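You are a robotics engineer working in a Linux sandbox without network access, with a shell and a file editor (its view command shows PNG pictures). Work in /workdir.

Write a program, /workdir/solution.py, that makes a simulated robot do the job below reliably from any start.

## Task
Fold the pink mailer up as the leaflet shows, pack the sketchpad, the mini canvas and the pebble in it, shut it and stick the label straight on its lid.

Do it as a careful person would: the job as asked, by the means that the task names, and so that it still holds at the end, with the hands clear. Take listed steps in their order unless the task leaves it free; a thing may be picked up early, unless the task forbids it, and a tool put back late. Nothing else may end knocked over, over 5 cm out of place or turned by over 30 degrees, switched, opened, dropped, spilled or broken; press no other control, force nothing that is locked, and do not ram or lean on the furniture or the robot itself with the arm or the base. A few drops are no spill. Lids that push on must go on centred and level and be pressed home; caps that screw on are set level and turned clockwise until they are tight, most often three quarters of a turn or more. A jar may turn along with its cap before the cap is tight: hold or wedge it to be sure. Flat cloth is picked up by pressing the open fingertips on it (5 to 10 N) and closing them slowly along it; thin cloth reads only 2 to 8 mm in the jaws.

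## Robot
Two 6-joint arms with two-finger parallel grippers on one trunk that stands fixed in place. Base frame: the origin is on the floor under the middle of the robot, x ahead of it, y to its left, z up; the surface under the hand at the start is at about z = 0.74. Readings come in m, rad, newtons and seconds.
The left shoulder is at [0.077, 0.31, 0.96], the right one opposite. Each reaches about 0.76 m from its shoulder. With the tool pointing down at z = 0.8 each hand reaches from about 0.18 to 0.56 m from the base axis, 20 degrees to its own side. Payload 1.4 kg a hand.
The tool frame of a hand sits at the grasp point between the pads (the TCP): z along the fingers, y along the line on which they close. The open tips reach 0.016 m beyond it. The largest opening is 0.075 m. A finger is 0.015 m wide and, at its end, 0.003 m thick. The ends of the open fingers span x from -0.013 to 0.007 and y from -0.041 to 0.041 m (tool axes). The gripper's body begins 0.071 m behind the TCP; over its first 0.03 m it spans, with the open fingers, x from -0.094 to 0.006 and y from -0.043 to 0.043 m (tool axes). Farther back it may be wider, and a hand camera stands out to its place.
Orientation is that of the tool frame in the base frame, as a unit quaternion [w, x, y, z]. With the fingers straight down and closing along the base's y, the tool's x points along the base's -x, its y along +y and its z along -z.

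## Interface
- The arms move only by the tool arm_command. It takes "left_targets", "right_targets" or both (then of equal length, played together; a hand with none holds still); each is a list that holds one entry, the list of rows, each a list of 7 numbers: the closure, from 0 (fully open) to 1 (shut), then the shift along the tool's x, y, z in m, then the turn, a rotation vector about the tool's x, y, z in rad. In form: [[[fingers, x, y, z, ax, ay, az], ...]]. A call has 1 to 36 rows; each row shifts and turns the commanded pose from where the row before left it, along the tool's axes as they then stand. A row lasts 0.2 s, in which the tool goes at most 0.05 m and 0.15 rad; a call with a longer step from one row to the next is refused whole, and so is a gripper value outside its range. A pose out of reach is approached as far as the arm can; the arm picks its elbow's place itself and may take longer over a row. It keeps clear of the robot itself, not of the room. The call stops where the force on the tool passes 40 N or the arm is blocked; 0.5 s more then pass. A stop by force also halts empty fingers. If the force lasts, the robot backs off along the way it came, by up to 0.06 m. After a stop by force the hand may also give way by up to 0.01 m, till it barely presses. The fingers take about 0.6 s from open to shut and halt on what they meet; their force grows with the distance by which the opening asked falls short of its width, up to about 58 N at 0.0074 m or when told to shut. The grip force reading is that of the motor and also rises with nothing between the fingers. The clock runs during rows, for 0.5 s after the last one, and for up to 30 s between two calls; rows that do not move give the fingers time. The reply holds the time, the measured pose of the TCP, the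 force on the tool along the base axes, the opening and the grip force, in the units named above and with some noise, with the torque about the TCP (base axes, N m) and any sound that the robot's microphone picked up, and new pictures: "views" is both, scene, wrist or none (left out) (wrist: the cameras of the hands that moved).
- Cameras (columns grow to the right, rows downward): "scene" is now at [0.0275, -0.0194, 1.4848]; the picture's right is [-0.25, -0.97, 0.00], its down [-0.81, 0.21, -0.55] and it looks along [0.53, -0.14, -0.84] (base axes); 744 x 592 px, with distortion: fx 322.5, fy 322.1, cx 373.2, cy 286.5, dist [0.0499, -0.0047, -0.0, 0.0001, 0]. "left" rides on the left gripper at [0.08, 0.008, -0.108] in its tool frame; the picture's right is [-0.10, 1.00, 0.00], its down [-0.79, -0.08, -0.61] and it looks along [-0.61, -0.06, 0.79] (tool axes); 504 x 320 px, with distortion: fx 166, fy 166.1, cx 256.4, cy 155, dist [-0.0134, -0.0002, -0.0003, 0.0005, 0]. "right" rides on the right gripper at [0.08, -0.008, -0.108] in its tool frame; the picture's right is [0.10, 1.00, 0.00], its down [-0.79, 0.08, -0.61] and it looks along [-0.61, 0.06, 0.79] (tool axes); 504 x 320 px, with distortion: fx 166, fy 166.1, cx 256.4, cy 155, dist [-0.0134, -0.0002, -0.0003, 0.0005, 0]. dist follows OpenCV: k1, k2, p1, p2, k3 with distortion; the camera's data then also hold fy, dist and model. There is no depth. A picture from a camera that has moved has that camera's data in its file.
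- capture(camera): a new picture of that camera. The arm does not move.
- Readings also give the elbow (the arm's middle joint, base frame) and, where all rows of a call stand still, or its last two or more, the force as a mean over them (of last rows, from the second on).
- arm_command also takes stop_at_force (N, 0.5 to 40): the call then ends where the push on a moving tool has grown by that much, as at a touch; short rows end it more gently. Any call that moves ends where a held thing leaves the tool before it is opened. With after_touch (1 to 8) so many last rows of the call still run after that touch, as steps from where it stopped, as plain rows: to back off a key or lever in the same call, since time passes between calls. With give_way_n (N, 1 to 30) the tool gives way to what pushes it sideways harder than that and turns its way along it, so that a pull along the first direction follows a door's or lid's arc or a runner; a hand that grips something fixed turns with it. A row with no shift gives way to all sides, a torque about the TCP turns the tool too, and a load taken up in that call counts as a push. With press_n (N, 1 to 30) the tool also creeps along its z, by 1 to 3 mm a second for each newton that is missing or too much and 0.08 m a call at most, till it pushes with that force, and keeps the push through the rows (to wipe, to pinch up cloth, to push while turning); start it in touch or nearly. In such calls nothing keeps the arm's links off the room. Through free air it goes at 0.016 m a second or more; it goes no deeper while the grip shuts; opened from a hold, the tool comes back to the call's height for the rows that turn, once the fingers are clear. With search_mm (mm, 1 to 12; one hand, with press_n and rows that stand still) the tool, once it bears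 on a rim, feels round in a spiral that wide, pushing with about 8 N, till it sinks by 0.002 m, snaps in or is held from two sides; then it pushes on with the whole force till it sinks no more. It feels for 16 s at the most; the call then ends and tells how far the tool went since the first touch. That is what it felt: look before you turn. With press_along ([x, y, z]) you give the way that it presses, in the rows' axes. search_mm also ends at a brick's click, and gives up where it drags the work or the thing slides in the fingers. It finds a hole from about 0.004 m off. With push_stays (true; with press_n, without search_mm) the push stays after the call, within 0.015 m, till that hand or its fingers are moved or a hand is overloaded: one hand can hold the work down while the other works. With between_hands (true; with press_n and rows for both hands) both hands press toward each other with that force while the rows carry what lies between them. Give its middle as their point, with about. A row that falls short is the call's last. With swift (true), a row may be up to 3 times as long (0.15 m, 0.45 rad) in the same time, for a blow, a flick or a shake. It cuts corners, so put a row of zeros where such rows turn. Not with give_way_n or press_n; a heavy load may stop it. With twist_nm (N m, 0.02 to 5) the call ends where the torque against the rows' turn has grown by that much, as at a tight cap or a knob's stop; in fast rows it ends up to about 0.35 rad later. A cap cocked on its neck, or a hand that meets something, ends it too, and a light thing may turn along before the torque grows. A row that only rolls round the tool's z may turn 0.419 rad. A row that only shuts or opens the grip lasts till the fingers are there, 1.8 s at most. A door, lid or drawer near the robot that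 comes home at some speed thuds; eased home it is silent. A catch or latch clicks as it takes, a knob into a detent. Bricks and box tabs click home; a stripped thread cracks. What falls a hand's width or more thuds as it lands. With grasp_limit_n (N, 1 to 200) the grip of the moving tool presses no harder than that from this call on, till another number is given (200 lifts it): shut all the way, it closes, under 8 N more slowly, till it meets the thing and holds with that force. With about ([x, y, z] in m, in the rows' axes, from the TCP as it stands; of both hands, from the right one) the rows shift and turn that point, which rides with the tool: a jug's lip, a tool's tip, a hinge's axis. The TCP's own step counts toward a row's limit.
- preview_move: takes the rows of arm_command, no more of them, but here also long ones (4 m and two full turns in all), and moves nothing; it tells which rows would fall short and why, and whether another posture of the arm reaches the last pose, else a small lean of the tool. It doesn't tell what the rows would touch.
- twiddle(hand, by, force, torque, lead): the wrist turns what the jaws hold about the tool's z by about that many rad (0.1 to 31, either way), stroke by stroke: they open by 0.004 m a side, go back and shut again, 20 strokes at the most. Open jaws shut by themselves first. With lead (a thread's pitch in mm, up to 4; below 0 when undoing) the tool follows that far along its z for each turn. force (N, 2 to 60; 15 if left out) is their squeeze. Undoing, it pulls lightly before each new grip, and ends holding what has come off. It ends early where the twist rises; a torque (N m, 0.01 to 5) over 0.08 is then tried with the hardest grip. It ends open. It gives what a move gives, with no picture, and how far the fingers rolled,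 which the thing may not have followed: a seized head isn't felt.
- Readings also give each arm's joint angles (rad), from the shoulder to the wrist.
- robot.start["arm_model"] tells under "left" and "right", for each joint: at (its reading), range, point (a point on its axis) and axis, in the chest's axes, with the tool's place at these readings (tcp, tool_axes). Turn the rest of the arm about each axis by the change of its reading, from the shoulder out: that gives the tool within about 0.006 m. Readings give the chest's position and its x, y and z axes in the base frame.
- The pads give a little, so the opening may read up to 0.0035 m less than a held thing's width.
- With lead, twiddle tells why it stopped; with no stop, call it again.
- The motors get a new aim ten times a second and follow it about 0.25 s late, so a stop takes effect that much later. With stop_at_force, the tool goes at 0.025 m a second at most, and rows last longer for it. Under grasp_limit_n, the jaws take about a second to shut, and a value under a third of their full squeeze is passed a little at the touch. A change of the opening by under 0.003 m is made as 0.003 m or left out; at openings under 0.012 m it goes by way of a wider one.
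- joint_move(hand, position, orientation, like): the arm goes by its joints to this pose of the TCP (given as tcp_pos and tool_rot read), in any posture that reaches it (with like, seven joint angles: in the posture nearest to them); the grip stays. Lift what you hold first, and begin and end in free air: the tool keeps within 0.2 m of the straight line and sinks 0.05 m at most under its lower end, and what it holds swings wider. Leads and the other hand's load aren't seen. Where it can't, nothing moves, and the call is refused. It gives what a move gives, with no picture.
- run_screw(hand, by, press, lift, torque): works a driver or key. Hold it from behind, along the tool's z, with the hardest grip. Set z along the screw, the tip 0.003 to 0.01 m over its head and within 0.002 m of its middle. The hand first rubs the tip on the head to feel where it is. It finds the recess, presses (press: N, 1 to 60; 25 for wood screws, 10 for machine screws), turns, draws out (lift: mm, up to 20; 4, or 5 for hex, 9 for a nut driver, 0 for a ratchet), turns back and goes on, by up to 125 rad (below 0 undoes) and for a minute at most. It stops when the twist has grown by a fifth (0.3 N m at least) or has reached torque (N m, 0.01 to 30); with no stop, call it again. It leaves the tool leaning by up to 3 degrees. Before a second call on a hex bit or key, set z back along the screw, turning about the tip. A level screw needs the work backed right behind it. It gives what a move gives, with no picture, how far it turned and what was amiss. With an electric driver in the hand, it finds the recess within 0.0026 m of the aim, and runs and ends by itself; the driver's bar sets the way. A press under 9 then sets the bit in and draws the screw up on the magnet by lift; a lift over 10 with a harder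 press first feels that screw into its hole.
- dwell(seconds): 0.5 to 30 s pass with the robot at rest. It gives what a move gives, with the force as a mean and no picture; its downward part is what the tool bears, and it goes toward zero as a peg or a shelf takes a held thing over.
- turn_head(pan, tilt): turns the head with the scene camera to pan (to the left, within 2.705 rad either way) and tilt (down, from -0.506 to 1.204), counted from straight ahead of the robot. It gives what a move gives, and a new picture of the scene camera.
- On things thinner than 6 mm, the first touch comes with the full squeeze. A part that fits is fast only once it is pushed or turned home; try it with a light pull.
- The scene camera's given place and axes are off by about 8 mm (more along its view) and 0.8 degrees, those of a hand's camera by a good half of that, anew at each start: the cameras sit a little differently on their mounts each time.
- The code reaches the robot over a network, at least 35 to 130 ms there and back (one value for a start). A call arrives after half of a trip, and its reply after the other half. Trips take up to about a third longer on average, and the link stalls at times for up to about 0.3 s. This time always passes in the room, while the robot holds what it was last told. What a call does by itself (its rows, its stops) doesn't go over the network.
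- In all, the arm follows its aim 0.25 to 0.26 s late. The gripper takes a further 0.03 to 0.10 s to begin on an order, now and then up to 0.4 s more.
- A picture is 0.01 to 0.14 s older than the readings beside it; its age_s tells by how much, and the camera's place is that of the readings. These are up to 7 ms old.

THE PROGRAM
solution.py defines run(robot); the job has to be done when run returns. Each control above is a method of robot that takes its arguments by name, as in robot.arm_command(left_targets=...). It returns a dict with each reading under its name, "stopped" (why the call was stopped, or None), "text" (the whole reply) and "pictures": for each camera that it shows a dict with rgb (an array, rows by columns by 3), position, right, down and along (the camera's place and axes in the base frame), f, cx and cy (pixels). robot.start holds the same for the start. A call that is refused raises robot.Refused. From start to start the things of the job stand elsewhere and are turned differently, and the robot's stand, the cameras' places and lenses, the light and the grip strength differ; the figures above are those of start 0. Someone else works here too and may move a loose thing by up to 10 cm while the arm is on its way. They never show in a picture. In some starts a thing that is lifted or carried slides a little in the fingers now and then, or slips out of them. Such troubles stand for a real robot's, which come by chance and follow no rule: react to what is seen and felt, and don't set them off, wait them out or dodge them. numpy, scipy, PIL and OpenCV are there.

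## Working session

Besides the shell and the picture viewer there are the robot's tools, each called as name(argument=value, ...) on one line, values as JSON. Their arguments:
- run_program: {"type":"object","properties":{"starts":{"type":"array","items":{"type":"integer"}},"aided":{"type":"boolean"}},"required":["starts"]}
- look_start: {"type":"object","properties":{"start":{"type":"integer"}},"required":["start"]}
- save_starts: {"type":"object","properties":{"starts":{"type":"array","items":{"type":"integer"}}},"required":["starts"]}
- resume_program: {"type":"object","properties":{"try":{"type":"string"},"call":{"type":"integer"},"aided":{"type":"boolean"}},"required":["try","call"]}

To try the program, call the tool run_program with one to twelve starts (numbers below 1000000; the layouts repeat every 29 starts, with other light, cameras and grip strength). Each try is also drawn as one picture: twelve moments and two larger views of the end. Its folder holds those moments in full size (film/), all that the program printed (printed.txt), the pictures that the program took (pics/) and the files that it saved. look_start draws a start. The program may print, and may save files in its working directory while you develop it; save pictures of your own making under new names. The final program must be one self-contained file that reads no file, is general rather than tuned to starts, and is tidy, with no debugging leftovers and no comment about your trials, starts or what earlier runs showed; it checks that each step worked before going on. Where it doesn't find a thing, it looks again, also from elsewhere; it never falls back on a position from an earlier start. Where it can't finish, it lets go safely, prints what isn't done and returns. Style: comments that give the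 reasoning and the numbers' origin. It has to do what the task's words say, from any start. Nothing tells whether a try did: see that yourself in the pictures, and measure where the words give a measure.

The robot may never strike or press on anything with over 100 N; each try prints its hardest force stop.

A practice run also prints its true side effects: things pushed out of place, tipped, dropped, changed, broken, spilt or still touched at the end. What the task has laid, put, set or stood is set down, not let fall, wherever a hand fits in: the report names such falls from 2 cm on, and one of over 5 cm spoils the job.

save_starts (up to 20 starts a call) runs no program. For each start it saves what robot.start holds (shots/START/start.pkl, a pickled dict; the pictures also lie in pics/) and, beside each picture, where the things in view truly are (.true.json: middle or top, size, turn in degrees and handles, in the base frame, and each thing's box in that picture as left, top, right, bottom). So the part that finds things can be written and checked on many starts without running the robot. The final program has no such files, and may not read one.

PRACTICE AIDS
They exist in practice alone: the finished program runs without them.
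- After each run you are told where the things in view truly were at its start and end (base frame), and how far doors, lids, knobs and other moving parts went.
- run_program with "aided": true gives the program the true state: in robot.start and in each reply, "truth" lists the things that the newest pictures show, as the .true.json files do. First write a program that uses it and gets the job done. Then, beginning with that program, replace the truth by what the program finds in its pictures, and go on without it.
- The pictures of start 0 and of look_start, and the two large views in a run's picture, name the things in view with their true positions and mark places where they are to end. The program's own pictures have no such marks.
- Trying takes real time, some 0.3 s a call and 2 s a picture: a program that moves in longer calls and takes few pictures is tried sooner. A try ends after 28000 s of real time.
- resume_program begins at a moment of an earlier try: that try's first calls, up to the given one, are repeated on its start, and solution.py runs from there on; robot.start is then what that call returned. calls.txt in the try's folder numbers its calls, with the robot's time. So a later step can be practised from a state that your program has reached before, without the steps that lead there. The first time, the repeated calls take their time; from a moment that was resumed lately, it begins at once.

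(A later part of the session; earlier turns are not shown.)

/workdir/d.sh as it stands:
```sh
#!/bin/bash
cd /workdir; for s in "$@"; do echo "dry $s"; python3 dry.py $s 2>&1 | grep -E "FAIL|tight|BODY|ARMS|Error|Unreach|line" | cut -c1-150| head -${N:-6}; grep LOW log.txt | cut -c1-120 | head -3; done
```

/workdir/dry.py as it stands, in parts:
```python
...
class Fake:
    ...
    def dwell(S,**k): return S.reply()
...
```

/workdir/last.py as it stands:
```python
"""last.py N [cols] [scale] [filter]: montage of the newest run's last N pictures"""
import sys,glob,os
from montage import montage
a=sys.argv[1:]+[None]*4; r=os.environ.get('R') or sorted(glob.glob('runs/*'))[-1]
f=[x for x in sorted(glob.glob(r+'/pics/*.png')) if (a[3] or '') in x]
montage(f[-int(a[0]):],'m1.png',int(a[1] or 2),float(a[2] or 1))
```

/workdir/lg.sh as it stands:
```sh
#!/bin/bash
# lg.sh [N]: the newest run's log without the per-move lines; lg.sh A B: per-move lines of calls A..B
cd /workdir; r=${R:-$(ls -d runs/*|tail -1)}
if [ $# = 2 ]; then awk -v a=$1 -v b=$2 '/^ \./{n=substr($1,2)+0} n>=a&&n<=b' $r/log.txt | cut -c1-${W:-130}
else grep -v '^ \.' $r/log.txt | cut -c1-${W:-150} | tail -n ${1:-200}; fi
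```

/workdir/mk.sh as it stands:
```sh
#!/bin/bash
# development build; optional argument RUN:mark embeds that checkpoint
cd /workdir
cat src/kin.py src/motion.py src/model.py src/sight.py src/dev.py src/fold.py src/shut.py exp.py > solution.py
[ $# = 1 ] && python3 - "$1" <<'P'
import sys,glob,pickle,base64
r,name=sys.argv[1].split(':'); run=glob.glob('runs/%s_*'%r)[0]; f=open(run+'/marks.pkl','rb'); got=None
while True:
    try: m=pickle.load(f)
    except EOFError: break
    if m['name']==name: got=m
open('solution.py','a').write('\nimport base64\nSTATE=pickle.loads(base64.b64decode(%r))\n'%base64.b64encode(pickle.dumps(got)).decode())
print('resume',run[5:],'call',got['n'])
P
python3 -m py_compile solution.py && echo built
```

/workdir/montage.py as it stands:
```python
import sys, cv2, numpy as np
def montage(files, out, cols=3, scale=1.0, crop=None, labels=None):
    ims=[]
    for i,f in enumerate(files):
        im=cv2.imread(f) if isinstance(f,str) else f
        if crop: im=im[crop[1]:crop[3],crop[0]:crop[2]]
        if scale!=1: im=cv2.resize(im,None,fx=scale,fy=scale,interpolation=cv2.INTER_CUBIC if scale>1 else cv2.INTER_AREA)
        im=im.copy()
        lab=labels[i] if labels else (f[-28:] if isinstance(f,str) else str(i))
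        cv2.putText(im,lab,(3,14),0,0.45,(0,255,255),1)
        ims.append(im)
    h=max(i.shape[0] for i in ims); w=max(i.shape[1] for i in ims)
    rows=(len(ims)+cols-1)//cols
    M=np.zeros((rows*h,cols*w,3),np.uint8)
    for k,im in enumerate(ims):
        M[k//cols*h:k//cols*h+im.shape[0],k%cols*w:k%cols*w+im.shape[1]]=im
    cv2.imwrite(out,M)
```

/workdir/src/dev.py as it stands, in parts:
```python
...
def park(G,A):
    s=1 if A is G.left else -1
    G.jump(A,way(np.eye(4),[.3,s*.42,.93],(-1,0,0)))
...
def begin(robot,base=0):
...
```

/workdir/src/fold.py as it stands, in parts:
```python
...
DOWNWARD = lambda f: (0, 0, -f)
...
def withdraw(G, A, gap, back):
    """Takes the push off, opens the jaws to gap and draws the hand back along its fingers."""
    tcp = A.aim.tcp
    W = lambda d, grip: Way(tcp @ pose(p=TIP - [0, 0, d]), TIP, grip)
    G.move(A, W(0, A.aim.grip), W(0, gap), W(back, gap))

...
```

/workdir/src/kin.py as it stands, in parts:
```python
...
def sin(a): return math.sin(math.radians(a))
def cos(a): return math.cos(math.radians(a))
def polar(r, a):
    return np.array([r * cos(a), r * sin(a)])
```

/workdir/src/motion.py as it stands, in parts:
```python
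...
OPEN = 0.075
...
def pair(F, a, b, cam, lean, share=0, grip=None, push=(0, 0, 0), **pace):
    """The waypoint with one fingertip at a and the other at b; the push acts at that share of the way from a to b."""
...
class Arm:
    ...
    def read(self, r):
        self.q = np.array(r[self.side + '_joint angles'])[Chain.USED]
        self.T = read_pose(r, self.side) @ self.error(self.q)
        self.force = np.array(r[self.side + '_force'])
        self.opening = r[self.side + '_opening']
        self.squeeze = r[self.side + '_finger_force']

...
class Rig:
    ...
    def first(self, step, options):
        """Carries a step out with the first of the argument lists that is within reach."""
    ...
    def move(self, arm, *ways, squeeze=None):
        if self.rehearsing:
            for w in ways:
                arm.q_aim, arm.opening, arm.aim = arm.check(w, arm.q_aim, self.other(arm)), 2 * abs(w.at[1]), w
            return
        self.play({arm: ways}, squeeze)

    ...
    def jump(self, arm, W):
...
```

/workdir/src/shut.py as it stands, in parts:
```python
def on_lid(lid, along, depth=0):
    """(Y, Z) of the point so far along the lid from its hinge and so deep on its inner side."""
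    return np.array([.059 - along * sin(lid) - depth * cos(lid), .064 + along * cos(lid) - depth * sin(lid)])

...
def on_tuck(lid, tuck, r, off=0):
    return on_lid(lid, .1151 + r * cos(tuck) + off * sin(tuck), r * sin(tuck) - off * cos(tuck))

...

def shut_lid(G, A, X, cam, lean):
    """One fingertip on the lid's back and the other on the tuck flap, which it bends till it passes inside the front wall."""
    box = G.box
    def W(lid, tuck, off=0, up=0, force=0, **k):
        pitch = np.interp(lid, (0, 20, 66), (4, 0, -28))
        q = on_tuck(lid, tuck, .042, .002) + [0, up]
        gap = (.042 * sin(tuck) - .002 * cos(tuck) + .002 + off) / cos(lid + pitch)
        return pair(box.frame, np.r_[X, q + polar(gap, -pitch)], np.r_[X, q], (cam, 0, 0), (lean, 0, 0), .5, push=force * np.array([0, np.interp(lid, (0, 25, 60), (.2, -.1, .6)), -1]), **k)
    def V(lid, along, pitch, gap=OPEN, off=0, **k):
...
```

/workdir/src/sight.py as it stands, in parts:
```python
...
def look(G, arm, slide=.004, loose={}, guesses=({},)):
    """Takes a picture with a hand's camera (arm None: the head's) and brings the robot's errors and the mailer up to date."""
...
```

```bash
cd /workdir
python3 - <<'P'
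s=open('src/shut.py').read()
i=s.index('def shut_lid')
s=s[:i]+'''def shut_lid(G, A, X, cam, lean, tight=165):
    """One fingertip on the lid's back and the other on the tuck flap, which it bends till it passes inside the front wall."""
    box = G.box
    def W(lid, tuck, off=0, up=0, force=0, **k):
        q = on_tuck(lid, tuck, .042, .002) + [0, up]
        return pair(box.frame, np.r_[X, q + [.042 * sin(tuck) + .003 + off, 0]], np.r_[X, q], (cam, 0, 0), (lean, 0, 0), .5, push=DOWNWARD(force), **k)
    def wedge(lid, tuck, force, **k):
        p, q = on_lid(lid, .073, -.002), on_tuck(lid, tuck, .042, .002)
        return pair(box.frame, np.r_[X, p], np.r_[X, q], (cam, 0, 0), (lean, 0, 0), .5, push=DOWNWARD(force), speed=.07, turn=.45, **k)
    def V(lid, along, pitch, gap=OPEN, off=0, **k):
        p = on_lid(lid, along, -.002 - off)
        return pair(box.frame, np.r_[X, p], np.r_[X, p - polar(gap, -pitch)], (cam, 0, 0), (lean, 0, 0), **k)
    lid, tuck = box.angle['lid'], box.angle['tuck']
    G.jump(A, W(lid, tuck, .015, .045))
    G.move(A, W(lid, tuck, .015, .04, wait=1), squeeze=200)
    look(G, A, .006, loose={'lid': 3, 'tuck': 6, ('wing', -1): 4, ('wing', 1): 4})
    lid, tuck = box.angle['lid'], box.angle['tuck']
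    G.move(A, W(lid, tuck, .015, .012), W(lid + 3, 125, .015, force=3, speed=.06, wait=1), wedge(lid + 5, 145, 4), wedge(lid + 5, tight, 4, wait=2))
    G.say('pinched', A.side)
    G.move(A, wedge(lid + 7, tight, 8), wedge(18, tight, 9), wedge(30, tight - 4, 7))
    G.say('30', A.side)
    G.move(A, wedge(42, 146, 4.5), wedge(52, 132, 3.5))
    G.say('52', A.side)
    G.move(A, wedge(60, 125, 3), wedge(66, 122, 3))
    G.say('66', A.side)
    G.move(A, V(68, .072, -14, .068, push=DOWNWARD(3), speed=.05), V(78, .072, -10, push=DOWNWARD(4), speed=.05))
    G.say('78', A.side)
    G.move(A, V(90, .072, -8, push=DOWNWARD(5), speed=.04), V(90, .072, -8, push=DOWNWARD(12), wait=2))
    G.say('shut', A.side)
    G.move(A, V(90, .072, -8, off=.003, speed=.05), V(90, .072, -8, off=.03, speed=.05), V(90, .072, -8, off=.12))
    G.say('left', A.side)
    box.angle.update({'lid': 90, 'tuck': 90, ('wing', -1): 90, ('wing', 1): 90})
'''
open('src/shut.py','w').write(s)
P
cat > exp.py <<'E'
@guarded
def run(robot):
    G=begin(robot); L,R=G.arms; G.quiet=True
    G.first(shut_lid,[(R,.0,c,l) for c in (1,-1) for l in (15,25,35,5)])
    G.robot.dwell(seconds=3); G.say('end','right','scene')
E
./mk.sh 058:tuck2; timeout 200 ./d.sh 7; grep -v '^ \.' log.txt | grep -v ' m='
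```

```text
resume 058_start7 call 341
built
dry 7
shut_lid ['right', 0.0, 1, 15]
MARK end 360
real 0
```

resume_program(try="058_start7", call=341, aided=true)

```text
start 7: the program ran to its end; ended at 571 s after 20 calls; force stops 0; side effects: none; picture: runs/059_start7/film.png
truly, at the start (base frame, m): pink mailer middle [0.429, -0.146, 0.741], turned -77.0 degrees; sketchpad middle [0.447, 0.382, 0.754], turned -40.0 degrees; pink mailer inside top [0.433, -0.145, 0.743], turned -77.0 degrees; mini canvas middle [0.537, 0.363, 0.754], turned -124.0 degrees; pebble middle [0.487, 0.3, 0.755], turned 52.0 degrees; label middle [0.614, 0.251, 0.821], turned -128.0 degrees; pink mailer left front ear middle [0.316, -0.053, 0.741], turned to -0.0 degrees (shut 90.0, open 0.0); pink mailer left wall top middle [0.394, 0.01, 0.741], turned to 0.0 degrees (shut 90.0, open 0.0); pink mailer left inner wall middle [0.386, 0.043, 0.741], turned to 0.0 degrees (shut 90.0, open 0.0); pink mailer left outer wall middle [0.401, -0.024, 0.741], turned to -0.0 degrees (shut 90.0, open 0.0); pink mailer front wall middle [0.341, -0.166, 0.741], turned to 0.0 degrees (shut 90.0, open 0.0); pink mailer left back ear middle [0.49, -0.013, 0.741], turned to 0.0 degrees (shut 90.0, open 0.0); pink mailer back wall middle [0.518, -0.126, 0.741], turned to -0.0 degrees (shut 90.0, open 0.0); pink mailer right front ear middle [0.368, -0.279, 0.741], turned to -0.0 degrees (shut 90.0, open 0.0); pink mailer left lid wing middle [0.581, -0.003, 0.741], turned to 0.0 degrees (shut 90.0, open 0.0); pink mailer right outer wall middle [0.457, -0.268, 0.741], turned to -0.0 degrees (shut 90.0, open 0.0)
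truly, at the end (base frame, m): pink mailer middle [0.328, -0.097, 0.741], turned -101.0 degrees; sketchpad middle [0.447, 0.382, 0.754], turned -40.0 degrees; pink mailer inside top [0.332, -0.097, 0.743], turned -101.0 degrees; mini canvas middle [0.537, 0.363, 0.754], turned -124.0 degrees; pebble middle [0.487, 0.3, 0.755], turned 52.0 degrees; label middle [0.614, 0.251, 0.821], turned -128.0 degrees; pink mailer tuck flap middle [0.331, -0.097, 0.905], turned to 95.6 degrees (shut 90.0, open 0.0); pink mailer lid middle [0.371, -0.105, 0.86], turned to 16.3 degrees (shut 90.0, open 0.0); pink mailer left lid wing middle [0.365, -0.019, 0.854], turned to 88.3 degrees (shut 90.0, open 0.0); pink mailer right lid wing middle [0.334, -0.181, 0.854], turned to 91.2 degrees (shut 90.0, open 0.0); pink mailer left wall top middle [0.344, -0.008, 0.805], turned to 86.4 degrees (shut 90.0, open 0.0); pink mailer right wall top middle [0.311, -0.185, 0.804], turned to 91.2 degrees (shut 90.0, open 0.0); pink mailer back wall middle [0.386, -0.108, 0.773], turned to 89.1 degrees (shut 90.0, open 0.0); pink mailer front wall middle [0.27, -0.086, 0.773], turned to 90.4 degrees (shut 90.0, open 0.0); pink mailer left inner wall middle [0.344, -0.012, 0.774], turned to 92.9 degrees (shut 90.0, open 0.0); pink mailer right inner wall middle [0.311, -0.181, 0.773], turned to 88.1 degrees (shut 90.0, open 0.0)
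truly, parts that move: pink mailer left front ear turns from 90 (shut) to 0 (open) degrees: -0 at the start, -0 to 89.6 on the way, 89.5 at the end; pink mailer left wall top turns from 90 (shut) to 0 (open) degrees: 0 at the start, 0 to 86.8 on the way, 86.4 at the end; pink mailer left inner wall turns from 90 (shut) to 0 (open) degrees: 0 at the start, 0 to 93.6 on the way, 92.9 at the end; pink mailer left outer wall turns from 90 (shut) to 0 (open) degrees: -0 at the start, -0 to 89.9 on the way, 89.6 at the end; pink mailer front wall turns from 90 (shut) to 0 (open) degrees: 0 at the start, 0 to 90.4 on the way, 90.4 at the end; pink mailer left back ear turns from 90 (shut) to 0 (open) degrees: 0 at the start, 0 to 0 on the way, 0 at the end; pink mailer back wall turns from 90 (shut) to 0 (open) degrees: -0 at the start, -0 to 91.2 on the way, 89.1 at the end; pink mailer right front ear turns from 90 (shut) to 0 (open) degrees: -0 at the start, -0 to 89.5 on the way, 89.5 at the end
```

```bash
cd /workdir; W=170 ./lg.sh 0 40; python3 last.py 8 3 1
```

```text
shut_lid ['right', 0.0, 1, 15]
 .1 r [-5 39 224] e [1 -0 1] [0 1 0] F [1 -2 -1] g59.7/0  
 .2 r [-5 40 220] e [1 0 2] [0 0 0] F [0 1 0] g59.7/0  
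look3 r  90/18 dm[-3 6 1] d[-0 0 1][0 0 -0][2 -1 0] q[7 0 0 -7 -11 -18] lid=-1(-1) tuck=91(91) Lw=90(88) Rw=91(91)
 .4 r [-6 49 132] e [1 -2 -5] [-1 -0 -0] F [-1 2 3] g13.1/2  
pinched L=1 LLW=88 RLW=91 TF=168 m=[383 -105 741]/-103.0/0
 .6 r [-4 38 110] e [9 -12 -16] [-3 -2 -0] F [-1 2 3] g16.1/2  
30 L=12 LLW=88 RLW=91 TF=167 m=[351 -104 742]/-103.0/0
 .8 r [-4 37 96] e [7 -4 -5] [-1 -1 0] F [0 0 2] g38.6/2  
52 L=16 LLW=88 RLW=91 TF=145 m=[331 -98 742]/-102.0/0
 .10 r [-2 39 93] e [8 6 11] [3 -2 -1] F [3 -3 12] g43.3/3  
66 L=22 LLW=88 RLW=91 TF=143 m=[329 -98 742]/-101.0/0
 .12 r [-4 64 103] e [6 18 22] [5 -1 -2] F [3 -1 13] g74.9/1  
78 L=14 LLW=88 RLW=91 TF=107 m=[329 -97 748]/-101.0/7
 .14 r [-4 69 91] e [5 31 25] [8 -1 -2] F [2 1 20] g75.0/2  
shut L=44 LLW=88 RLW=91 TF=107 m=[335 -98 768]/-101.0/27
 .16 r [-10 46 186] e [-0 1 -0] [0 0 0] F [1 1 -0] g74.7/0  
left L=16 LLW=88 RLW=91 TF=96 m=[328 -97 741]/-101.0/0
end L=16 LLW=88 RLW=91 TF=96 m=[328 -97 741]/-101.0/0
MARK end 361
real 92
```

```bash
cd /workdir; python3 - <<'P'
s=open('src/shut.py').read()
s=s.replace("""wedge(lid + 5, 145, 4), wedge(lid + 5, tight, 4, wait=2))
    G.say('pinched', A.side)
    G.move(A, wedge(lid + 7, tight, 8), wedge(18, tight, 9), wedge(30, tight - 4, 7))
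    G.say('30', A.side)
    G.move(A, wedge(42, 146, 4.5), wedge(52, 132, 3.5))
""","""wedge(lid + 3, 145, 1), wedge(lid + 3, 176, 0, grip=0, wait=3))
    G.say('pinched', A.side)
    G.move(A, *[wedge(a, 176, f, grip=0) for a, f in ((lid + 4, 9), (14, 10), (26, 9), (38, 6), (48, 5))])
    G.say('48', A.side)
    G.move(A, wedge(48, 176, 2, grip=0), wedge(48, 160, 1.5), wedge(48, 146, 1.5), wedge(52, 132, 1.5))
""")
s=s.replace("G.move(A, wedge(60, 125, 3), wedge(66, 122, 3))","G.move(A, wedge(60, 125, 2), wedge(66, 122, 2))")
open('src/shut.py','w').write(s)
P
./mk.sh 058:tuck2; timeout 200 ./d.sh 7; grep -v '^ \.' log.txt | grep -v ' m='
```

```text
resume 058_start7 call 341
built
dry 7
shut_lid ['right', 0.0, 1, 15]
MARK end 360
real 0
```

resume_program(try="058_start7", call=341, aided=true)

```text
start 7: the program ran to its end; ended at 573 s after 20 calls; force stops 0; side effects: none; picture: runs/060_start7/film.png
truly, at the start (base frame, m): pink mailer middle [0.429, -0.146, 0.741], turned -77.0 degrees; sketchpad middle [0.447, 0.382, 0.754], turned -40.0 degrees; pink mailer inside top [0.433, -0.145, 0.743], turned -77.0 degrees; mini canvas middle [0.537, 0.363, 0.754], turned -124.0 degrees; pebble middle [0.487, 0.3, 0.755], turned 52.0 degrees; label middle [0.614, 0.251, 0.821], turned -128.0 degrees; pink mailer left front ear middle [0.316, -0.053, 0.741], turned to -0.0 degrees (shut 90.0, open 0.0); pink mailer left wall top middle [0.394, 0.01, 0.741], turned to 0.0 degrees (shut 90.0, open 0.0); pink mailer left inner wall middle [0.386, 0.043, 0.741], turned to 0.0 degrees (shut 90.0, open 0.0); pink mailer left outer wall middle [0.401, -0.024, 0.741], turned to -0.0 degrees (shut 90.0, open 0.0); pink mailer front wall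 middle [0.341, -0.166, 0.741], turned to 0.0 degrees (shut 90.0, open 0.0); pink mailer left back ear middle [0.49, -0.013, 0.741], turned to 0.0 degrees (shut 90.0, open 0.0); pink mailer back wall middle [0.518, -0.126, 0.741], turned to -0.0 degrees (shut 90.0, open 0.0); pink mailer right front ear middle [0.368, -0.279, 0.741], turned to -0.0 degrees (shut 90.0, open 0.0); pink mailer left lid wing middle [0.581, -0.003, 0.741], turned to 0.0 degrees (shut 90.0, open 0.0); pink mailer right outer wall middle [0.457, -0.268, 0.741], turned to -0.0 degrees (shut 90.0, open 0.0)
truly, at the end (base frame, m): pink mailer middle [0.381, -0.105, 0.741], turned -103.0 degrees; sketchpad middle [0.447, 0.382, 0.754], turned -40.0 degrees; mini canvas middle [0.537, 0.363, 0.754], turned -124.0 degrees; pebble middle [0.487, 0.3, 0.755], turned 52.0 degrees; label middle [0.614, 0.251, 0.821], turned -128.0 degrees; pink mailer tuck flap middle [0.337, -0.095, 0.849], turned to 101.9 degrees (shut 90.0, open 0.0); pink mailer lid middle [0.393, -0.108, 0.84], turned to 51.1 degrees (shut 90.0, open 0.0); pink mailer right lid wing middle [0.36, -0.184, 0.822], turned to 91.2 degrees (shut 90.0, open 0.0); pink mailer left lid wing middle [0.397, -0.024, 0.822], turned to 89.2 degrees (shut 90.0, open 0.0); pink mailer front wall middle [0.323, -0.091, 0.773], turned to 89.4 degrees (shut 90.0, open 0.0); pink mailer right wall top middle [0.36, -0.193, 0.804], turned to 91.4 degrees (shut 90.0, open 0.0); pink mailer left wall top middle [0.402, -0.017, 0.805], turned to 86.4 degrees (shut 90.0, open 0.0); pink mailer right inner wall middle [0.361, -0.189, 0.773], turned to 88.0 degrees (shut 90.0, open 0.0); pink mailer left front ear middle [0.369, -0.01, 0.772], turned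 to 89.5 degrees (shut 90.0, open 0.0); pink mailer left inner wall middle [0.401, -0.021, 0.774], turned to 92.9 degrees (shut 90.0, open 0.0); pink mailer right outer wall middle [0.36, -0.196, 0.773], turned to 89.6 degrees (shut 90.0, open 0.0)
truly, parts that move: pink mailer left front ear turns from 90 (shut) to 0 (open) degrees: -0 at the start, -0 to 89.5 on the way, 89.5 at the end; pink mailer left wall top turns from 90 (shut) to 0 (open) degrees: 0 at the start, 0 to 86.4 on the way, 86.4 at the end; pink mailer left inner wall turns from 90 (shut) to 0 (open) degrees: 0 at the start, 0 to 92.9 on the way, 92.9 at the end; pink mailer left outer wall turns from 90 (shut) to 0 (open) degrees: -0 at the start, -0 to -0 on the way, -0 at the end; pink mailer front wall turns from 90 (shut) to 0 (open) degrees: 0 at the start, 0 to 89.5 on the way, 89.4 at the end; pink mailer left back ear turns from 90 (shut) to 0 (open) degrees: 0 at the start, 0 to 0 on the way, 0 at the end; pink mailer back wall turns from 90 (shut) to 0 (open) degrees: -0 at the start, -0 to 91.2 on the way, 91.2 at the end; pink mailer right front ear turns from 90 (shut) to 0 (open) degrees: -0 at the start, -0 to 89.5 on the way, 89.5 at the end
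```

```bash
cd /workdir; W=170 ./lg.sh 0 40; python3 last.py 8 3 1
```

```text
shut_lid ['right', 0.0, 1, 15]
 .1 r [-5 39 224] e [1 -0 1] [0 0 0] F [0 -1 -1] g59.7/0  
 .2 r [-5 39 219] e [1 -1 1] [0 -0 -0] F [0 1 0] g59.7/0  
look3 r  90/18 dm[-3 6 1] d[-0 0 1][0 0 -0][2 -1 0] q[7 0 0 -7 -11 -17] lid=-1(-1) tuck=92(91) Lw=90(88) Rw=90(91)
 .4 r [-8 60 142] e [-0 -7 5] [-1 -0 -0] F [-1 1 4] g7.4/11  
pinched L=2 LLW=88 RLW=91 TF=172 m=[374 -103 745]/-104.0/4
 .6 r [-7 9 109] e [-0 -5 -3] [-1 -0 0] F [0 -2 6] g7.4/11  
48 L=65 LLW=88 RLW=91 TF=172 m=[376 -103 756]/-104.0/14
 .8 r [-8 -18 104] e [-1 2 2] [1 0 -0] F [1 -0 2] g37.0/0  
52 L=50 LLW=88 RLW=91 TF=133 m=[391 -107 741]/-103.0/0
 .10 r [-8 -28 84] e [-1 2 1] [1 0 -0] F [0 1 3] g42.6/1  
66 L=64 LLW=88 RLW=91 TF=125 m=[391 -107 741]/-103.0/0
 .12 r [-7 -11 79] e [1 1 -2] [0 -0 -0] F [1 1 1] g75.0/0  
78 L=78 LLW=89 RLW=91 TF=101 m=[386 -107 741]/-103.0/0
 .14 r [-5 -13 62] e [3 -2 -4] [-1 -1 -0] F [-0 1 11] g75.0/0  
shut L=92 LLW=89 RLW=91 TF=101 m=[383 -107 741]/-103.0/0
 .16 r [-6 -7 187] e [0 1 1] [0 0 0] F [1 1 -0] g75.0/0  
left L=51 LLW=89 RLW=91 TF=102 m=[381 -105 741]/-103.0/0
end L=51 LLW=89 RLW=91 TF=102 m=[381 -105 741]/-103.0/0
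MARK end 361
real 53
```

```bash
cd /workdir; W=170 R=runs/057_start7 ./lg.sh 0 40 | tail -32; ls runs/057_start7/pics; grep -n "def shut_lid" -A22 runs/057_start7/*.py 2>/dev/null | head -40; ls runs/057_start7
```

```text
pinch_tuck ['right', 0.01, 1, 15]
 .1 r [3 82 240] e [-1 -0 3] [1 0 -0] F [-1 -1 -0] g75.0/0  
 .2 r [2 45 230] e [-1 -2 -4] [-1 -0 -0] F [-1 1 -1] g61.9/0  
 .3 r [7 10 177] e [3 -11 25] [-1 1 -1] F [1 -4 16] g41.6/7  the left forearm leant on something, up to 7 N
narrow L=4 LLW=88 RLW=91 TF=91 m=[389 -105 741]/-104.0/0
 .5 r [6 62 129] e [2 11 -5] [2 -1 0] F [0 1 -0] g0.0/43  
pinched L=5 LLW=88 RLW=91 TF=55 m=[389 -105 742]/-104.0/0
 .7 r [4 13 220] e [1 2 -3] [1 -1 0] F [1 -1 -1] g60.0/0  
rest L=2 LLW=88 RLW=91 TF=50 m=[386 -106 742]/-105.0/0
 .9 l [-91 -90 121] e [2 -0 -0] [0 0 -0] F [1 1 -0] g34.8/0  
 .10 l [-484 -223 185] e [1 -2 -5] [-1 -0 0] F [0 0 -1] g34.8/0  
MARK tuck2 339
shut_lid ['right', 0.0, 1, 15]
 .11 r [-7 40 223] e [0 -1 2] [0 0 0] F [2 -2 -1] g60.0/0  
 .12 r [-8 40 217] e [0 -1 1] [0 0 0] F [-0 0 -0] g60.0/0  
look13 r  60/37 dm[-3 4 1] d[-0 -0 1][-0 0 0][1 -3 -1] q[6 1 -1 -5 -11 -18] lid=5(2) tuck=86(50) Lw=90(88) Rw=91(91)
 .14 r [-3 -14 132] e [2 -11 -3] [-2 -1 0] F [-3 -0 5] g41.6/2  
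27 L=37 LLW=88 RLW=91 TF=105 m=[390 -108 741]/-104.0/0
 .16 r [-3 -44 91] e [6 -15 -11] [-4 -1 1] F [-2 0 2] g45.4/2  
52 L=68 LLW=89 RLW=91 TF=79 m=[394 -113 741]/-104.0/0
 .18 r [-3 -51 69] e [8 -14 -13] [-4 -2 1] F [-1 -0 3] g50.7/1  
65 L=80 LLW=89 RLW=91 TF=70 m=[396 -116 741]/-104.0/0
 .20 r [-3 -23 76] e [6 -2 -5] [-1 -1 -1] F [1 0 3] g75.0/0  
78 L=83 LLW=89 RLW=91 TF=58 m=[393 -113 741]/-105.0/0
 .22 r [-2 -25 68] e [6 -2 2] [0 -1 -0] F [1 -1 15] g75.0/0  
shut L=87 LLW=89 RLW=91 TF=41 m=[393 -113 741]/-105.0/0
 .24 r [-5 -22 157] e [-0 0 1] [0 0 0] F [0 -1 -0] g75.0/0  
left L=50 LLW=89 RLW=91 TF=50 m=[393 -109 741]/-105.0/0
 .26 r [324 -10 185] e [-1 -1 -5] [-1 0 0] F [-0 1 0] g75.0/0  
end L=50 RLW=91 TF=50 m=[393 -109 741]/-105.0/0
MARK end 357
real 245
390_right.json
390_right.png
392_right.json
392_right.png
394_right.json
394_right.png
400_right.json
400_right.png
402_right.json
402_right.png
404_right.json
404_right.png
406_right.json
406_right.png
408_right.json
408_right.png
410_right.json
410_right.png
412_right.json
412_right.png
415_scene.json
415_scene.png
1148:def shut_lid(G, A, X, cam, lean):
1149-    """One fingertip on the lid's back and the other on the tuck flap, which it bends till it passes inside the front wall."""
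1150-    box = G.box
1151-    def W(lid, tuck, off=0, up=0, force=0, **k):
1152-        pitch = np.interp(lid, (0, 20, 66), (4, 0, -28))
1153-        q = on_tuck(lid, tuck, .042, .002) + [0, up]
1154-        gap = (.042 * sin(tuck) - .002 * cos(tuck) + .002 + off) / cos(lid + pitch)
1155-        return pair(box.frame, np.r_[X, q + polar(gap, -pitch)], np.r_[X, q], (cam, 0, 0), (lean, 0, 0), .5, push=force * np.array([0, -.25, -1]), **k)
1156-    def V(lid, along, pitch, gap=OPEN, off=0, **k):
1157-        p = on_lid(lid, along, -.002 - off)
1158-        return pair(box.frame, np.r_[X, p], np.r_[X, p - polar(gap, -pitch)], (cam, 0, 0), (lean, 0, 0), **k)
1159-    lid, tuck = box.angle['lid'], box.angle['tuck']
1160-    G.jump(A, W(lid, tuck, .015, .045))
1161-    G.move(A, W(lid, tuck, .015, .04, wait=1), squeeze=200)
1162-    look(G, A, .006, loose={'lid': 3, 'tuck': 6, ('wing', -1): 4, ('wing', 1): 4})
1163-    lid, tuck = box.angle['lid'], box.angle['tuck']
1164-    G.move(A, W(lid, tuck, .015, .012), W(lid, 110, .01, force=2, speed=.06), W(lid + 3, 118, force=3, speed=.06),
1165-           *[W(a, 118, force=4.5, speed=.07) for a in (14, 27)])
1166-    G.say('27', A.side)
1167-    G.move(A, *[W(a, 118, force=4.5, speed=.07) for a in (40, 52)])
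1168-    G.say('52', A.side)
1169-    G.move(A, W(65, 118, force=4, speed=.06))
1170-    G.say('65', A.side)
calls.txt
film
film.png
log.txt
look013.jpg
marks.pkl
pics
printed.txt
rec.pkl
solution.py
trace.pkl
```

```bash
cd /workdir
python3 - <<'P'
s=open('src/shut.py').read()
i=s.index("    lid, tuck = box.angle['lid'], box.angle['tuck']\n    G.jump(A, W(lid, tuck, .015, .045))")
j=s.index("    G.say('66', A.side)")
s=s[:i]+'''    lid, tuck = box.angle['lid'], box.angle['tuck']
    G.jump(A, W(lid, tuck, .025, .045))
    G.move(A, W(lid, tuck, .025, .04, wait=1), squeeze=200)
    look(G, A, .006, loose={'lid': 3, 'tuck': 2, ('wing', -1): 4, ('wing', 1): 4})
    lid = box.angle['lid']
    G.move(A, W(lid, tuck, .025, .012), *[W(lid + a, t, o, force=f, speed=.06) for a, t, o, f in ((0, tuck, .025, 0), (3, 70, .02, 2), (5, 95, .012, 3.5), (5, 115, .004, 4))],
           W(lid + 5, 128, force=3.5, speed=.06, wait=1))
    G.say('down', A.side)
    G.move(A, wedge(lid + 6, tight, 4, wait=1))
    G.say('pinched', A.side)
    G.move(A, *[wedge(a, tight, f) for a, f in ((16, 6), (28, 5))])
    G.say('28', A.side)
    G.move(A, wedge(42, tight, 3), wedge(52, 135, 2))
    G.say('52', A.side)
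    G.move(A, wedge(60, 130, 2), wedge(66, 126, 2))
'''+s[j:]
s=s.replace("tight=165","tight=140")
open('src/shut.py','w').write(s)
P
cat > exp.py <<'E'
@guarded
def run(robot):
    G=begin(robot); L,R=G.arms; G.quiet=True
    withdraw(G,L,.035,.1); park(G,L); G.box.angle['tuck']=42; G.mark('free')
    G.first(shut_lid,[(R,.0,c,l) for c in (1,-1) for l in (15,25,35,5)])
    G.robot.dwell(seconds=3); G.say('end','right','scene')
E
./mk.sh 056:wing2; timeout 200 ./d.sh 7; grep -v '^ \.' log.txt | grep -v ' m='
```

```text
resume 056_start7 call 329
built
dry 7
MARK free 331
  no [0.0, 1, 15] joint limit
shut_lid ['right', 0.0, 1, 25]
MARK end 352
real 0
```

resume_program(try="056_start7", call=329, aided=true)

```text
start 7: the program ran to its end; ended at 562 s after 24 calls; force stops 0; side effects: none; picture: runs/061_start7/film.png
truly, at the start (base frame, m): pink mailer middle [0.429, -0.146, 0.741], turned -77.0 degrees; sketchpad middle [0.447, 0.382, 0.754], turned -40.0 degrees; pink mailer inside top [0.433, -0.145, 0.743], turned -77.0 degrees; mini canvas middle [0.537, 0.363, 0.754], turned -124.0 degrees; pebble middle [0.487, 0.3, 0.755], turned 52.0 degrees; label middle [0.614, 0.251, 0.821], turned -128.0 degrees; pink mailer left front ear middle [0.316, -0.053, 0.741], turned to -0.0 degrees (shut 90.0, open 0.0); pink mailer left wall top middle [0.394, 0.01, 0.741], turned to 0.0 degrees (shut 90.0, open 0.0); pink mailer left inner wall middle [0.386, 0.043, 0.741], turned to 0.0 degrees (shut 90.0, open 0.0); pink mailer left outer wall middle [0.401, -0.024, 0.741], turned to -0.0 degrees (shut 90.0, open 0.0); pink mailer front wall middle [0.341, -0.166, 0.741], turned to 0.0 degrees (shut 90.0, open 0.0); pink mailer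 left back ear middle [0.49, -0.013, 0.741], turned to 0.0 degrees (shut 90.0, open 0.0); pink mailer back wall middle [0.518, -0.126, 0.741], turned to -0.0 degrees (shut 90.0, open 0.0); pink mailer right front ear middle [0.368, -0.279, 0.741], turned to -0.0 degrees (shut 90.0, open 0.0); pink mailer left lid wing middle [0.581, -0.003, 0.741], turned to 0.0 degrees (shut 90.0, open 0.0); pink mailer right outer wall middle [0.457, -0.268, 0.741], turned to -0.0 degrees (shut 90.0, open 0.0)
truly, at the end (base frame, m): pink mailer middle [0.343, -0.098, 0.741], turned -104.0 degrees; sketchpad middle [0.447, 0.382, 0.754], turned -40.0 degrees; pink mailer inside top [0.347, -0.099, 0.743], turned -104.0 degrees; mini canvas middle [0.537, 0.363, 0.754], turned -124.0 degrees; pebble middle [0.487, 0.3, 0.755], turned 52.0 degrees; label middle [0.614, 0.251, 0.821], turned -128.0 degrees; pink mailer tuck flap middle [0.333, -0.095, 0.905], turned to 83.0 degrees (shut 90.0, open 0.0); pink mailer lid middle [0.379, -0.107, 0.858], turned to 20.3 degrees (shut 90.0, open 0.0); pink mailer right lid wing middle [0.339, -0.181, 0.85], turned to 91.2 degrees (shut 90.0, open 0.0); pink mailer left lid wing middle [0.377, -0.021, 0.85], turned to 88.3 degrees (shut 90.0, open 0.0); pink mailer right wall top middle [0.322, -0.185, 0.804], turned to 91.4 degrees (shut 90.0, open 0.0); pink mailer left wall top middle [0.364, -0.01, 0.805], turned to 86.6 degrees (shut 90.0, open 0.0); pink mailer front wall middle [0.285, -0.084, 0.773], turned to 89.6 degrees (shut 90.0, open 0.0); pink mailer back wall middle [0.4, -0.111, 0.773], turned to 90.7 degrees (shut 90.0, open 0.0); pink mailer right inner wall middle [0.323, -0.182, 0.773], turned to 88.0 degrees (shut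 90.0, open 0.0); pink mailer right outer wall middle [0.321, -0.189, 0.773], turned to 89.6 degrees (shut 90.0, open 0.0)
truly, parts that move: pink mailer left front ear turns from 90 (shut) to 0 (open) degrees: -0 at the start, -0 to 89.5 on the way, 89.5 at the end; pink mailer left wall top turns from 90 (shut) to 0 (open) degrees: 0 at the start, 0 to 86.8 on the way, 86.6 at the end; pink mailer left inner wall turns from 90 (shut) to 0 (open) degrees: 0 at the start, 0 to 93.6 on the way, 92.7 at the end; pink mailer left outer wall turns from 90 (shut) to 0 (open) degrees: -0 at the start, -0 to 89.7 on the way, 89.6 at the end; pink mailer front wall turns from 90 (shut) to 0 (open) degrees: 0 at the start, 0 to 89.6 on the way, 89.6 at the end; pink mailer left back ear turns from 90 (shut) to 0 (open) degrees: 0 at the start, 0 to 0 on the way, 0 at the end; pink mailer back wall turns from 90 (shut) to 0 (open) degrees: -0 at the start, -0 to 91.2 on the way, 90.7 at the end; pink mailer right front ear turns from 90 (shut) to 0 (open) degrees: -0 at the start, -0 to 89.5 on the way, 89.5 at the end
```

```bash
cd /workdir; W=170 ./lg.sh 0 40; python3 last.py 9 3 1
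```

```text
 .1 l [-93 -89 121] e [0 -0 -1] [0 0 0] F [1 2 1] g34.8/0  
 .2 l [-489 -215 186] e [-1 -1 -4] [-0 0 0] F [1 1 -0] g34.8/0  
MARK free 331
shut_lid ['right', 0.0, 1, 25]
 .3 r [-7 53 258] e [-0 -1 2] [0 0 -0] F [1 -1 -1] g75.0/0  
 .4 r [-7 53 249] e [-0 -1 -3] [-0 -0 -0] F [-1 1 -0] g56.0/0  
look5 r  109/7 dm[-2 4 0] d[-0 0 0][-0 0 0][2 -3 -0] q[7 0 0 -6 -11 -17] lid=0(-1) tuck=42(42) Lw=90(88) Rw=92(91)
 .6 r [-2 26 152] e [2 -6 1] [-1 -0 -0] F [-1 -0 4] g36.3/1  
down L=9 LLW=88 RLW=91 TF=125 m=[389 -106 741]/-104.0/0
 .8 r [-3 36 138] e [2 1 -3] [-0 -0 -0] F [0 -1 3] g32.9/1  
pinched L=4 LLW=88 RLW=91 TF=143 m=[388 -106 741]/-104.0/0
 .10 r [-3 29 124] e [3 3 -4] [1 -1 -0] F [-1 3 4] g32.5/2  
28 L=9 LLW=88 RLW=91 TF=148 m=[371 -103 741]/-105.0/0
 .12 r [-5 13 108] e [1 6 6] [1 1 -1] F [1 1 4] g35.9/3  
52 L=27 LLW=88 RLW=91 TF=145 m=[367 -102 741]/-104.0/0
 .14 r [-5 7 92] e [-1 8 9] [3 1 -1] F [1 1 5] g41.0/6  
66 L=38 LLW=88 RLW=91 TF=136 m=[365 -101 741]/-104.0/0
 .16 r [-6 40 105] e [-2 26 24] [6 1 -2] F [2 -3 11] g75.0/0  
78 L=24 LLW=88 RLW=91 TF=86 m=[362 -100 744]/-103.0/2
 .18 r [-5 50 96] e [-1 42 30] [10 1 -3] F [4 2 19] g75.0/0  
shut L=46 LLW=88 RLW=91 TF=86 m=[366 -101 761]/-103.0/20
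 .20 r [-7 31 187] e [-0 -0 1] [0 0 0] F [-1 0 -1] g75.0/0  
left L=20 LLW=88 RLW=91 TF=83 m=[343 -98 741]/-104.0/0
end L=20 LLW=88 RLW=91 TF=83 m=[343 -98 741]/-104.0/0
MARK end 353
real 60
```

```bash
cd /workdir
python3 - <<'P'
s=open('src/shut.py').read()
i=s.index('def shut_lid')
s=s[:i]+'''def shut_lid(G, A, X, cam, lean, r=.024):
    """One fingertip on the lid's back and the other on the tuck flap, which it bends till it passes inside the front wall."""
    box = G.box
    def W(lid, tuck, off=0, up=0, force=0, **k):
        q = on_tuck(lid, tuck, r, .002) + [0, up]
        return pair(box.frame, np.r_[X, q + [r * sin(tuck) + .003 + off, 0]], np.r_[X, q], (cam, 0, 0), (lean, 0, 0), .5, push=DOWNWARD(force), **k)
    def wedge(lid, tuck, force, **k):
        p, q = on_lid(lid, .1151 - r, -.002), on_tuck(lid, tuck, r, .002)
        return pair(box.frame, np.r_[X, p], np.r_[X, q], (cam, 0, 0), (lean, 0, 0), .5, push=DOWNWARD(force), speed=.07, turn=.45, **k)
    def V(lid, along, pitch, gap=OPEN, off=0, **k):
        p = on_lid(lid, along, -.002 - off)
        return pair(box.frame, np.r_[X, p], np.r_[X, p - polar(gap, -pitch)], (cam, 0, 0), (lean, 0, 0), **k)
    lid, tuck = box.angle['lid'], box.angle['tuck']
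    G.jump(A, W(lid, tuck, .025, .055))
    G.move(A, W(lid, tuck, .025, .05, wait=1), squeeze=200)
    look(G, A, .006, loose={'lid': 3, 'tuck': 2, ('wing', -1): 4, ('wing', 1): 4})
    lid = box.angle['lid']
    G.move(A, W(lid, tuck, .025, .012), *[W(lid + a, t, o, force=f, speed=.06) for a, t, o, f in ((0, tuck, .025, 0), (4, 70, .02, 3), (8, 95, .012, 5), (10, 115, .003, 6.5))],
           wedge(lid + 12, 126, 7, wait=1))
    G.say('down', A.side)
    G.move(A, *[wedge(a, 126, f) for a, f in ((20, 8), (30, 6))])
    G.say('30', A.side)
    G.move(A, wedge(42, 128, 4), wedge(54, 128, 3))
    G.say('54', A.side)
    G.move(A, wedge(62, 128, 3), wedge(72, 124, 3))
    G.say('72', A.side)
    G.move(A, V(74, .088, -30, .04, push=DOWNWARD(3), speed=.05), V(78, .088, -12, .05, push=DOWNWARD(3), speed=.05))
    G.say('78', A.side)
    G.move(A, V(90, .088, -8, .05, push=DOWNWARD(5), speed=.04), V(90, .088, -8, .05, push=DOWNWARD(12), wait=2))
    G.say('shut', A.side)
    G.move(A, V(90, .088, -8, .05, off=.003, speed=.05), V(90, .088, -8, .05, off=.03, speed=.05), V(90, .088, -8, .05, off=.12))
    G.say('left', A.side)
    box.angle.update({'lid': 90, 'tuck': 90, ('wing', -1): 90, ('wing', 1): 90})
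'''
open('src/shut.py','w').write(s)
P
cat > exp.py <<'E'
@guarded
def run(robot):
    G=begin(robot); L,R=G.arms; G.quiet=True
    G.first(shut_lid,[(R,.0,c,l) for c in (1,-1) for l in (15,25,35,5)])
    G.robot.dwell(seconds=3); G.say('end','right','scene')
E
./mk.sh 061:free; timeout 200 ./d.sh 7; grep -v '^ \.' log.txt | grep -v ' m='
```

```text
resume 061_start7 call 331
built
dry 7
  no [0.0, 1, 15] joint limit
shut_lid ['right', 0.0, 1, 25]
MARK end 350
real 0
```

resume_program(try="061_start7", call=331, aided=true)

```text
start 7: the program ran to its end; ended at 561 s after 20 calls; force stops 0; side effects: none; picture: runs/062_start7/film.png
truly, at the start (base frame, m): pink mailer middle [0.429, -0.146, 0.741], turned -77.0 degrees; sketchpad middle [0.447, 0.382, 0.754], turned -40.0 degrees; pink mailer inside top [0.433, -0.145, 0.743], turned -77.0 degrees; mini canvas middle [0.537, 0.363, 0.754], turned -124.0 degrees; pebble middle [0.487, 0.3, 0.755], turned 52.0 degrees; label middle [0.614, 0.251, 0.821], turned -128.0 degrees; pink mailer left front ear middle [0.316, -0.053, 0.741], turned to -0.0 degrees (shut 90.0, open 0.0); pink mailer left wall top middle [0.394, 0.01, 0.741], turned to 0.0 degrees (shut 90.0, open 0.0); pink mailer left inner wall middle [0.386, 0.043, 0.741], turned to 0.0 degrees (shut 90.0, open 0.0); pink mailer left outer wall middle [0.401, -0.024, 0.741], turned to -0.0 degrees (shut 90.0, open 0.0); pink mailer front wall middle [0.341, -0.166, 0.741], turned to 0.0 degrees (shut 90.0, open 0.0); pink mailer left back ear middle [0.49, -0.013, 0.741], turned to 0.0 degrees (shut 90.0, open 0.0); pink mailer back wall middle [0.518, -0.126, 0.741], turned to -0.0 degrees (shut 90.0, open 0.0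); pink mailer right front ear middle [0.368, -0.279, 0.741], turned to -0.0 degrees (shut 90.0, open 0.0); pink mailer left lid wing middle [0.581, -0.003, 0.741], turned to 0.0 degrees (shut 90.0, open 0.0); pink mailer right outer wall middle [0.457, -0.268, 0.741], turned to -0.0 degrees (shut 90.0, open 0.0)
truly, at the end (base frame, m): pink mailer middle [0.393, -0.111, 0.741], turned -103.0 degrees; sketchpad middle [0.447, 0.382, 0.754], turned -40.0 degrees; mini canvas middle [0.537, 0.363, 0.754], turned -124.0 degrees; pebble middle [0.487, 0.3, 0.755], turned 52.0 degrees; label middle [0.614, 0.251, 0.821], turned -128.0 degrees; pink mailer lid middle [0.394, -0.111, 0.802], turned to 91.2 degrees (shut 90.0, open 0.0); pink mailer front wall middle [0.335, -0.098, 0.773], turned to 89.2 degrees (shut 90.0, open 0.0); pink mailer tuck flap middle [0.338, -0.098, 0.772], turned to 88.4 degrees (shut 90.0, open 0.0); pink mailer right wall top middle [0.373, -0.199, 0.804], turned to 91.8 degrees (shut 90.0, open 0.0); pink mailer left wall top middle [0.414, -0.023, 0.805], turned to 86.6 degrees (shut 90.0, open 0.0); pink mailer right lid wing middle [0.376, -0.191, 0.779], turned to 91.2 degrees (shut 90.0, open 0.0); pink mailer left lid wing middle [0.413, -0.031, 0.779], turned to 89.1 degrees (shut 90.0, open 0.0); pink mailer left front ear middle [0.381, -0.016, 0.772], turned to 89.5 degrees (shut 90.0, open 0.0); pink mailer right inner wall middle [0.374, -0.195, 0.773], turned to 87.6 degrees (shut 90.0, open 0.0); pink mailer left inner wall middle [0.413, -0.027, 0.774], turned to 92.7 degrees (shut 90.0, open 0.0); pink mailer right outer wall middle [0.372, -0.202, 0.773], turned to 89.6 degrees (shut 90.0, open 0.0)
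truly, parts that move: pink mailer left front ear turns from 90 (shut) to 0 (open) degrees: -0 at the start, -0 to 89.5 on the way, 89.5 at the end; pink mailer left wall top turns from 90 (shut) to 0 (open) degrees: 0 at the start, 0 to 86.8 on the way, 86.6 at the end; pink mailer left inner wall turns from 90 (shut) to 0 (open) degrees: 0 at the start, 0 to 93.6 on the way, 92.7 at the end; pink mailer left outer wall turns from 90 (shut) to 0 (open) degrees: -0 at the start, -0 to 89.7 on the way, 89.6 at the end; pink mailer front wall turns from 90 (shut) to 0 (open) degrees: 0 at the start, 0 to 89.5 on the way, 89.2 at the end; pink mailer left back ear turns from 90 (shut) to 0 (open) degrees: 0 at the start, 0 to 0 on the way, 0 at the end; pink mailer back wall turns from 90 (shut) to 0 (open) degrees: -0 at the start, -0 to 91.2 on the way, 91.2 at the end; pink mailer right front ear turns from 90 (shut) to 0 (open) degrees: -0 at the start, -0 to 89.5 on the way, 89.5 at the end
```

```bash
cd /workdir; W=170 ./lg.sh 0 40; python3 last.py 9 3 1
```

```text
shut_lid ['right', 0.0, 1, 25]
 .1 r [-8 59 255] e [-1 -1 2] [0 0 -0] F [-0 -1 -1] g75.0/0  
 .2 r [-7 59 247] e [-0 -1 -1] [-0 0 0] F [-1 0 -0] g43.5/0  
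look3 r  99/10 dm[-2 4 1] d[-0 0 1][-0 0 0][2 -3 -0] q[7 1 -0 -6 -10 -17] lid=0(-1) tuck=42(42) Lw=90(88) Rw=92(91)
 .4 r [-1 18 159] e [3 -8 2] [-2 -0 -0] F [1 -2 8] g23.8/4  
down L=17 LLW=88 RLW=91 TF=115 m=[389 -106 741]/-104.0/0
 .6 r [-1 -11 141] e [2 -11 -3] [-2 -0 0] F [-1 -1 6] g23.9/6  
30 L=37 LLW=88 RLW=91 TF=114 m=[389 -106 741]/-104.0/0
 .8 r [-2 -39 107] e [2 -8 -6] [-2 -1 0] F [-1 -1 2] g23.8/5  
54 L=61 LLW=88 RLW=91 TF=112 m=[393 -108 741]/-104.0/0
 .10 r [-2 -54 76] e [6 -6 -9] [-2 -1 1] F [1 -0 1] g27.2/0  
72 L=78 LLW=89 RLW=91 TF=99 m=[397 -112 741]/-103.0/0
 .12 r [-2 -38 79] e [7 -2 -6] [-1 -1 -0] F [1 -0 1] g50.5/0  
78 L=82 LLW=89 RLW=91 TF=97 m=[395 -112 741]/-103.0/0
 .14 r [-0 -40 63] e [7 -3 -3] [-1 -1 -0] F [2 -2 14] g50.5/0  
shut L=91 LLW=89 RLW=91 TF=88 m=[393 -111 741]/-103.0/0
 .16 r [-8 -36 187] e [-0 0 1] [-0 0 0] F [-0 0 -0] g50.5/0  
left L=91 LLW=89 RLW=91 TF=88 m=[393 -111 741]/-103.0/0
end L=91 LLW=89 RLW=91 TF=88 m=[393 -111 741]/-103.0/0
MARK end 351
real 52
```

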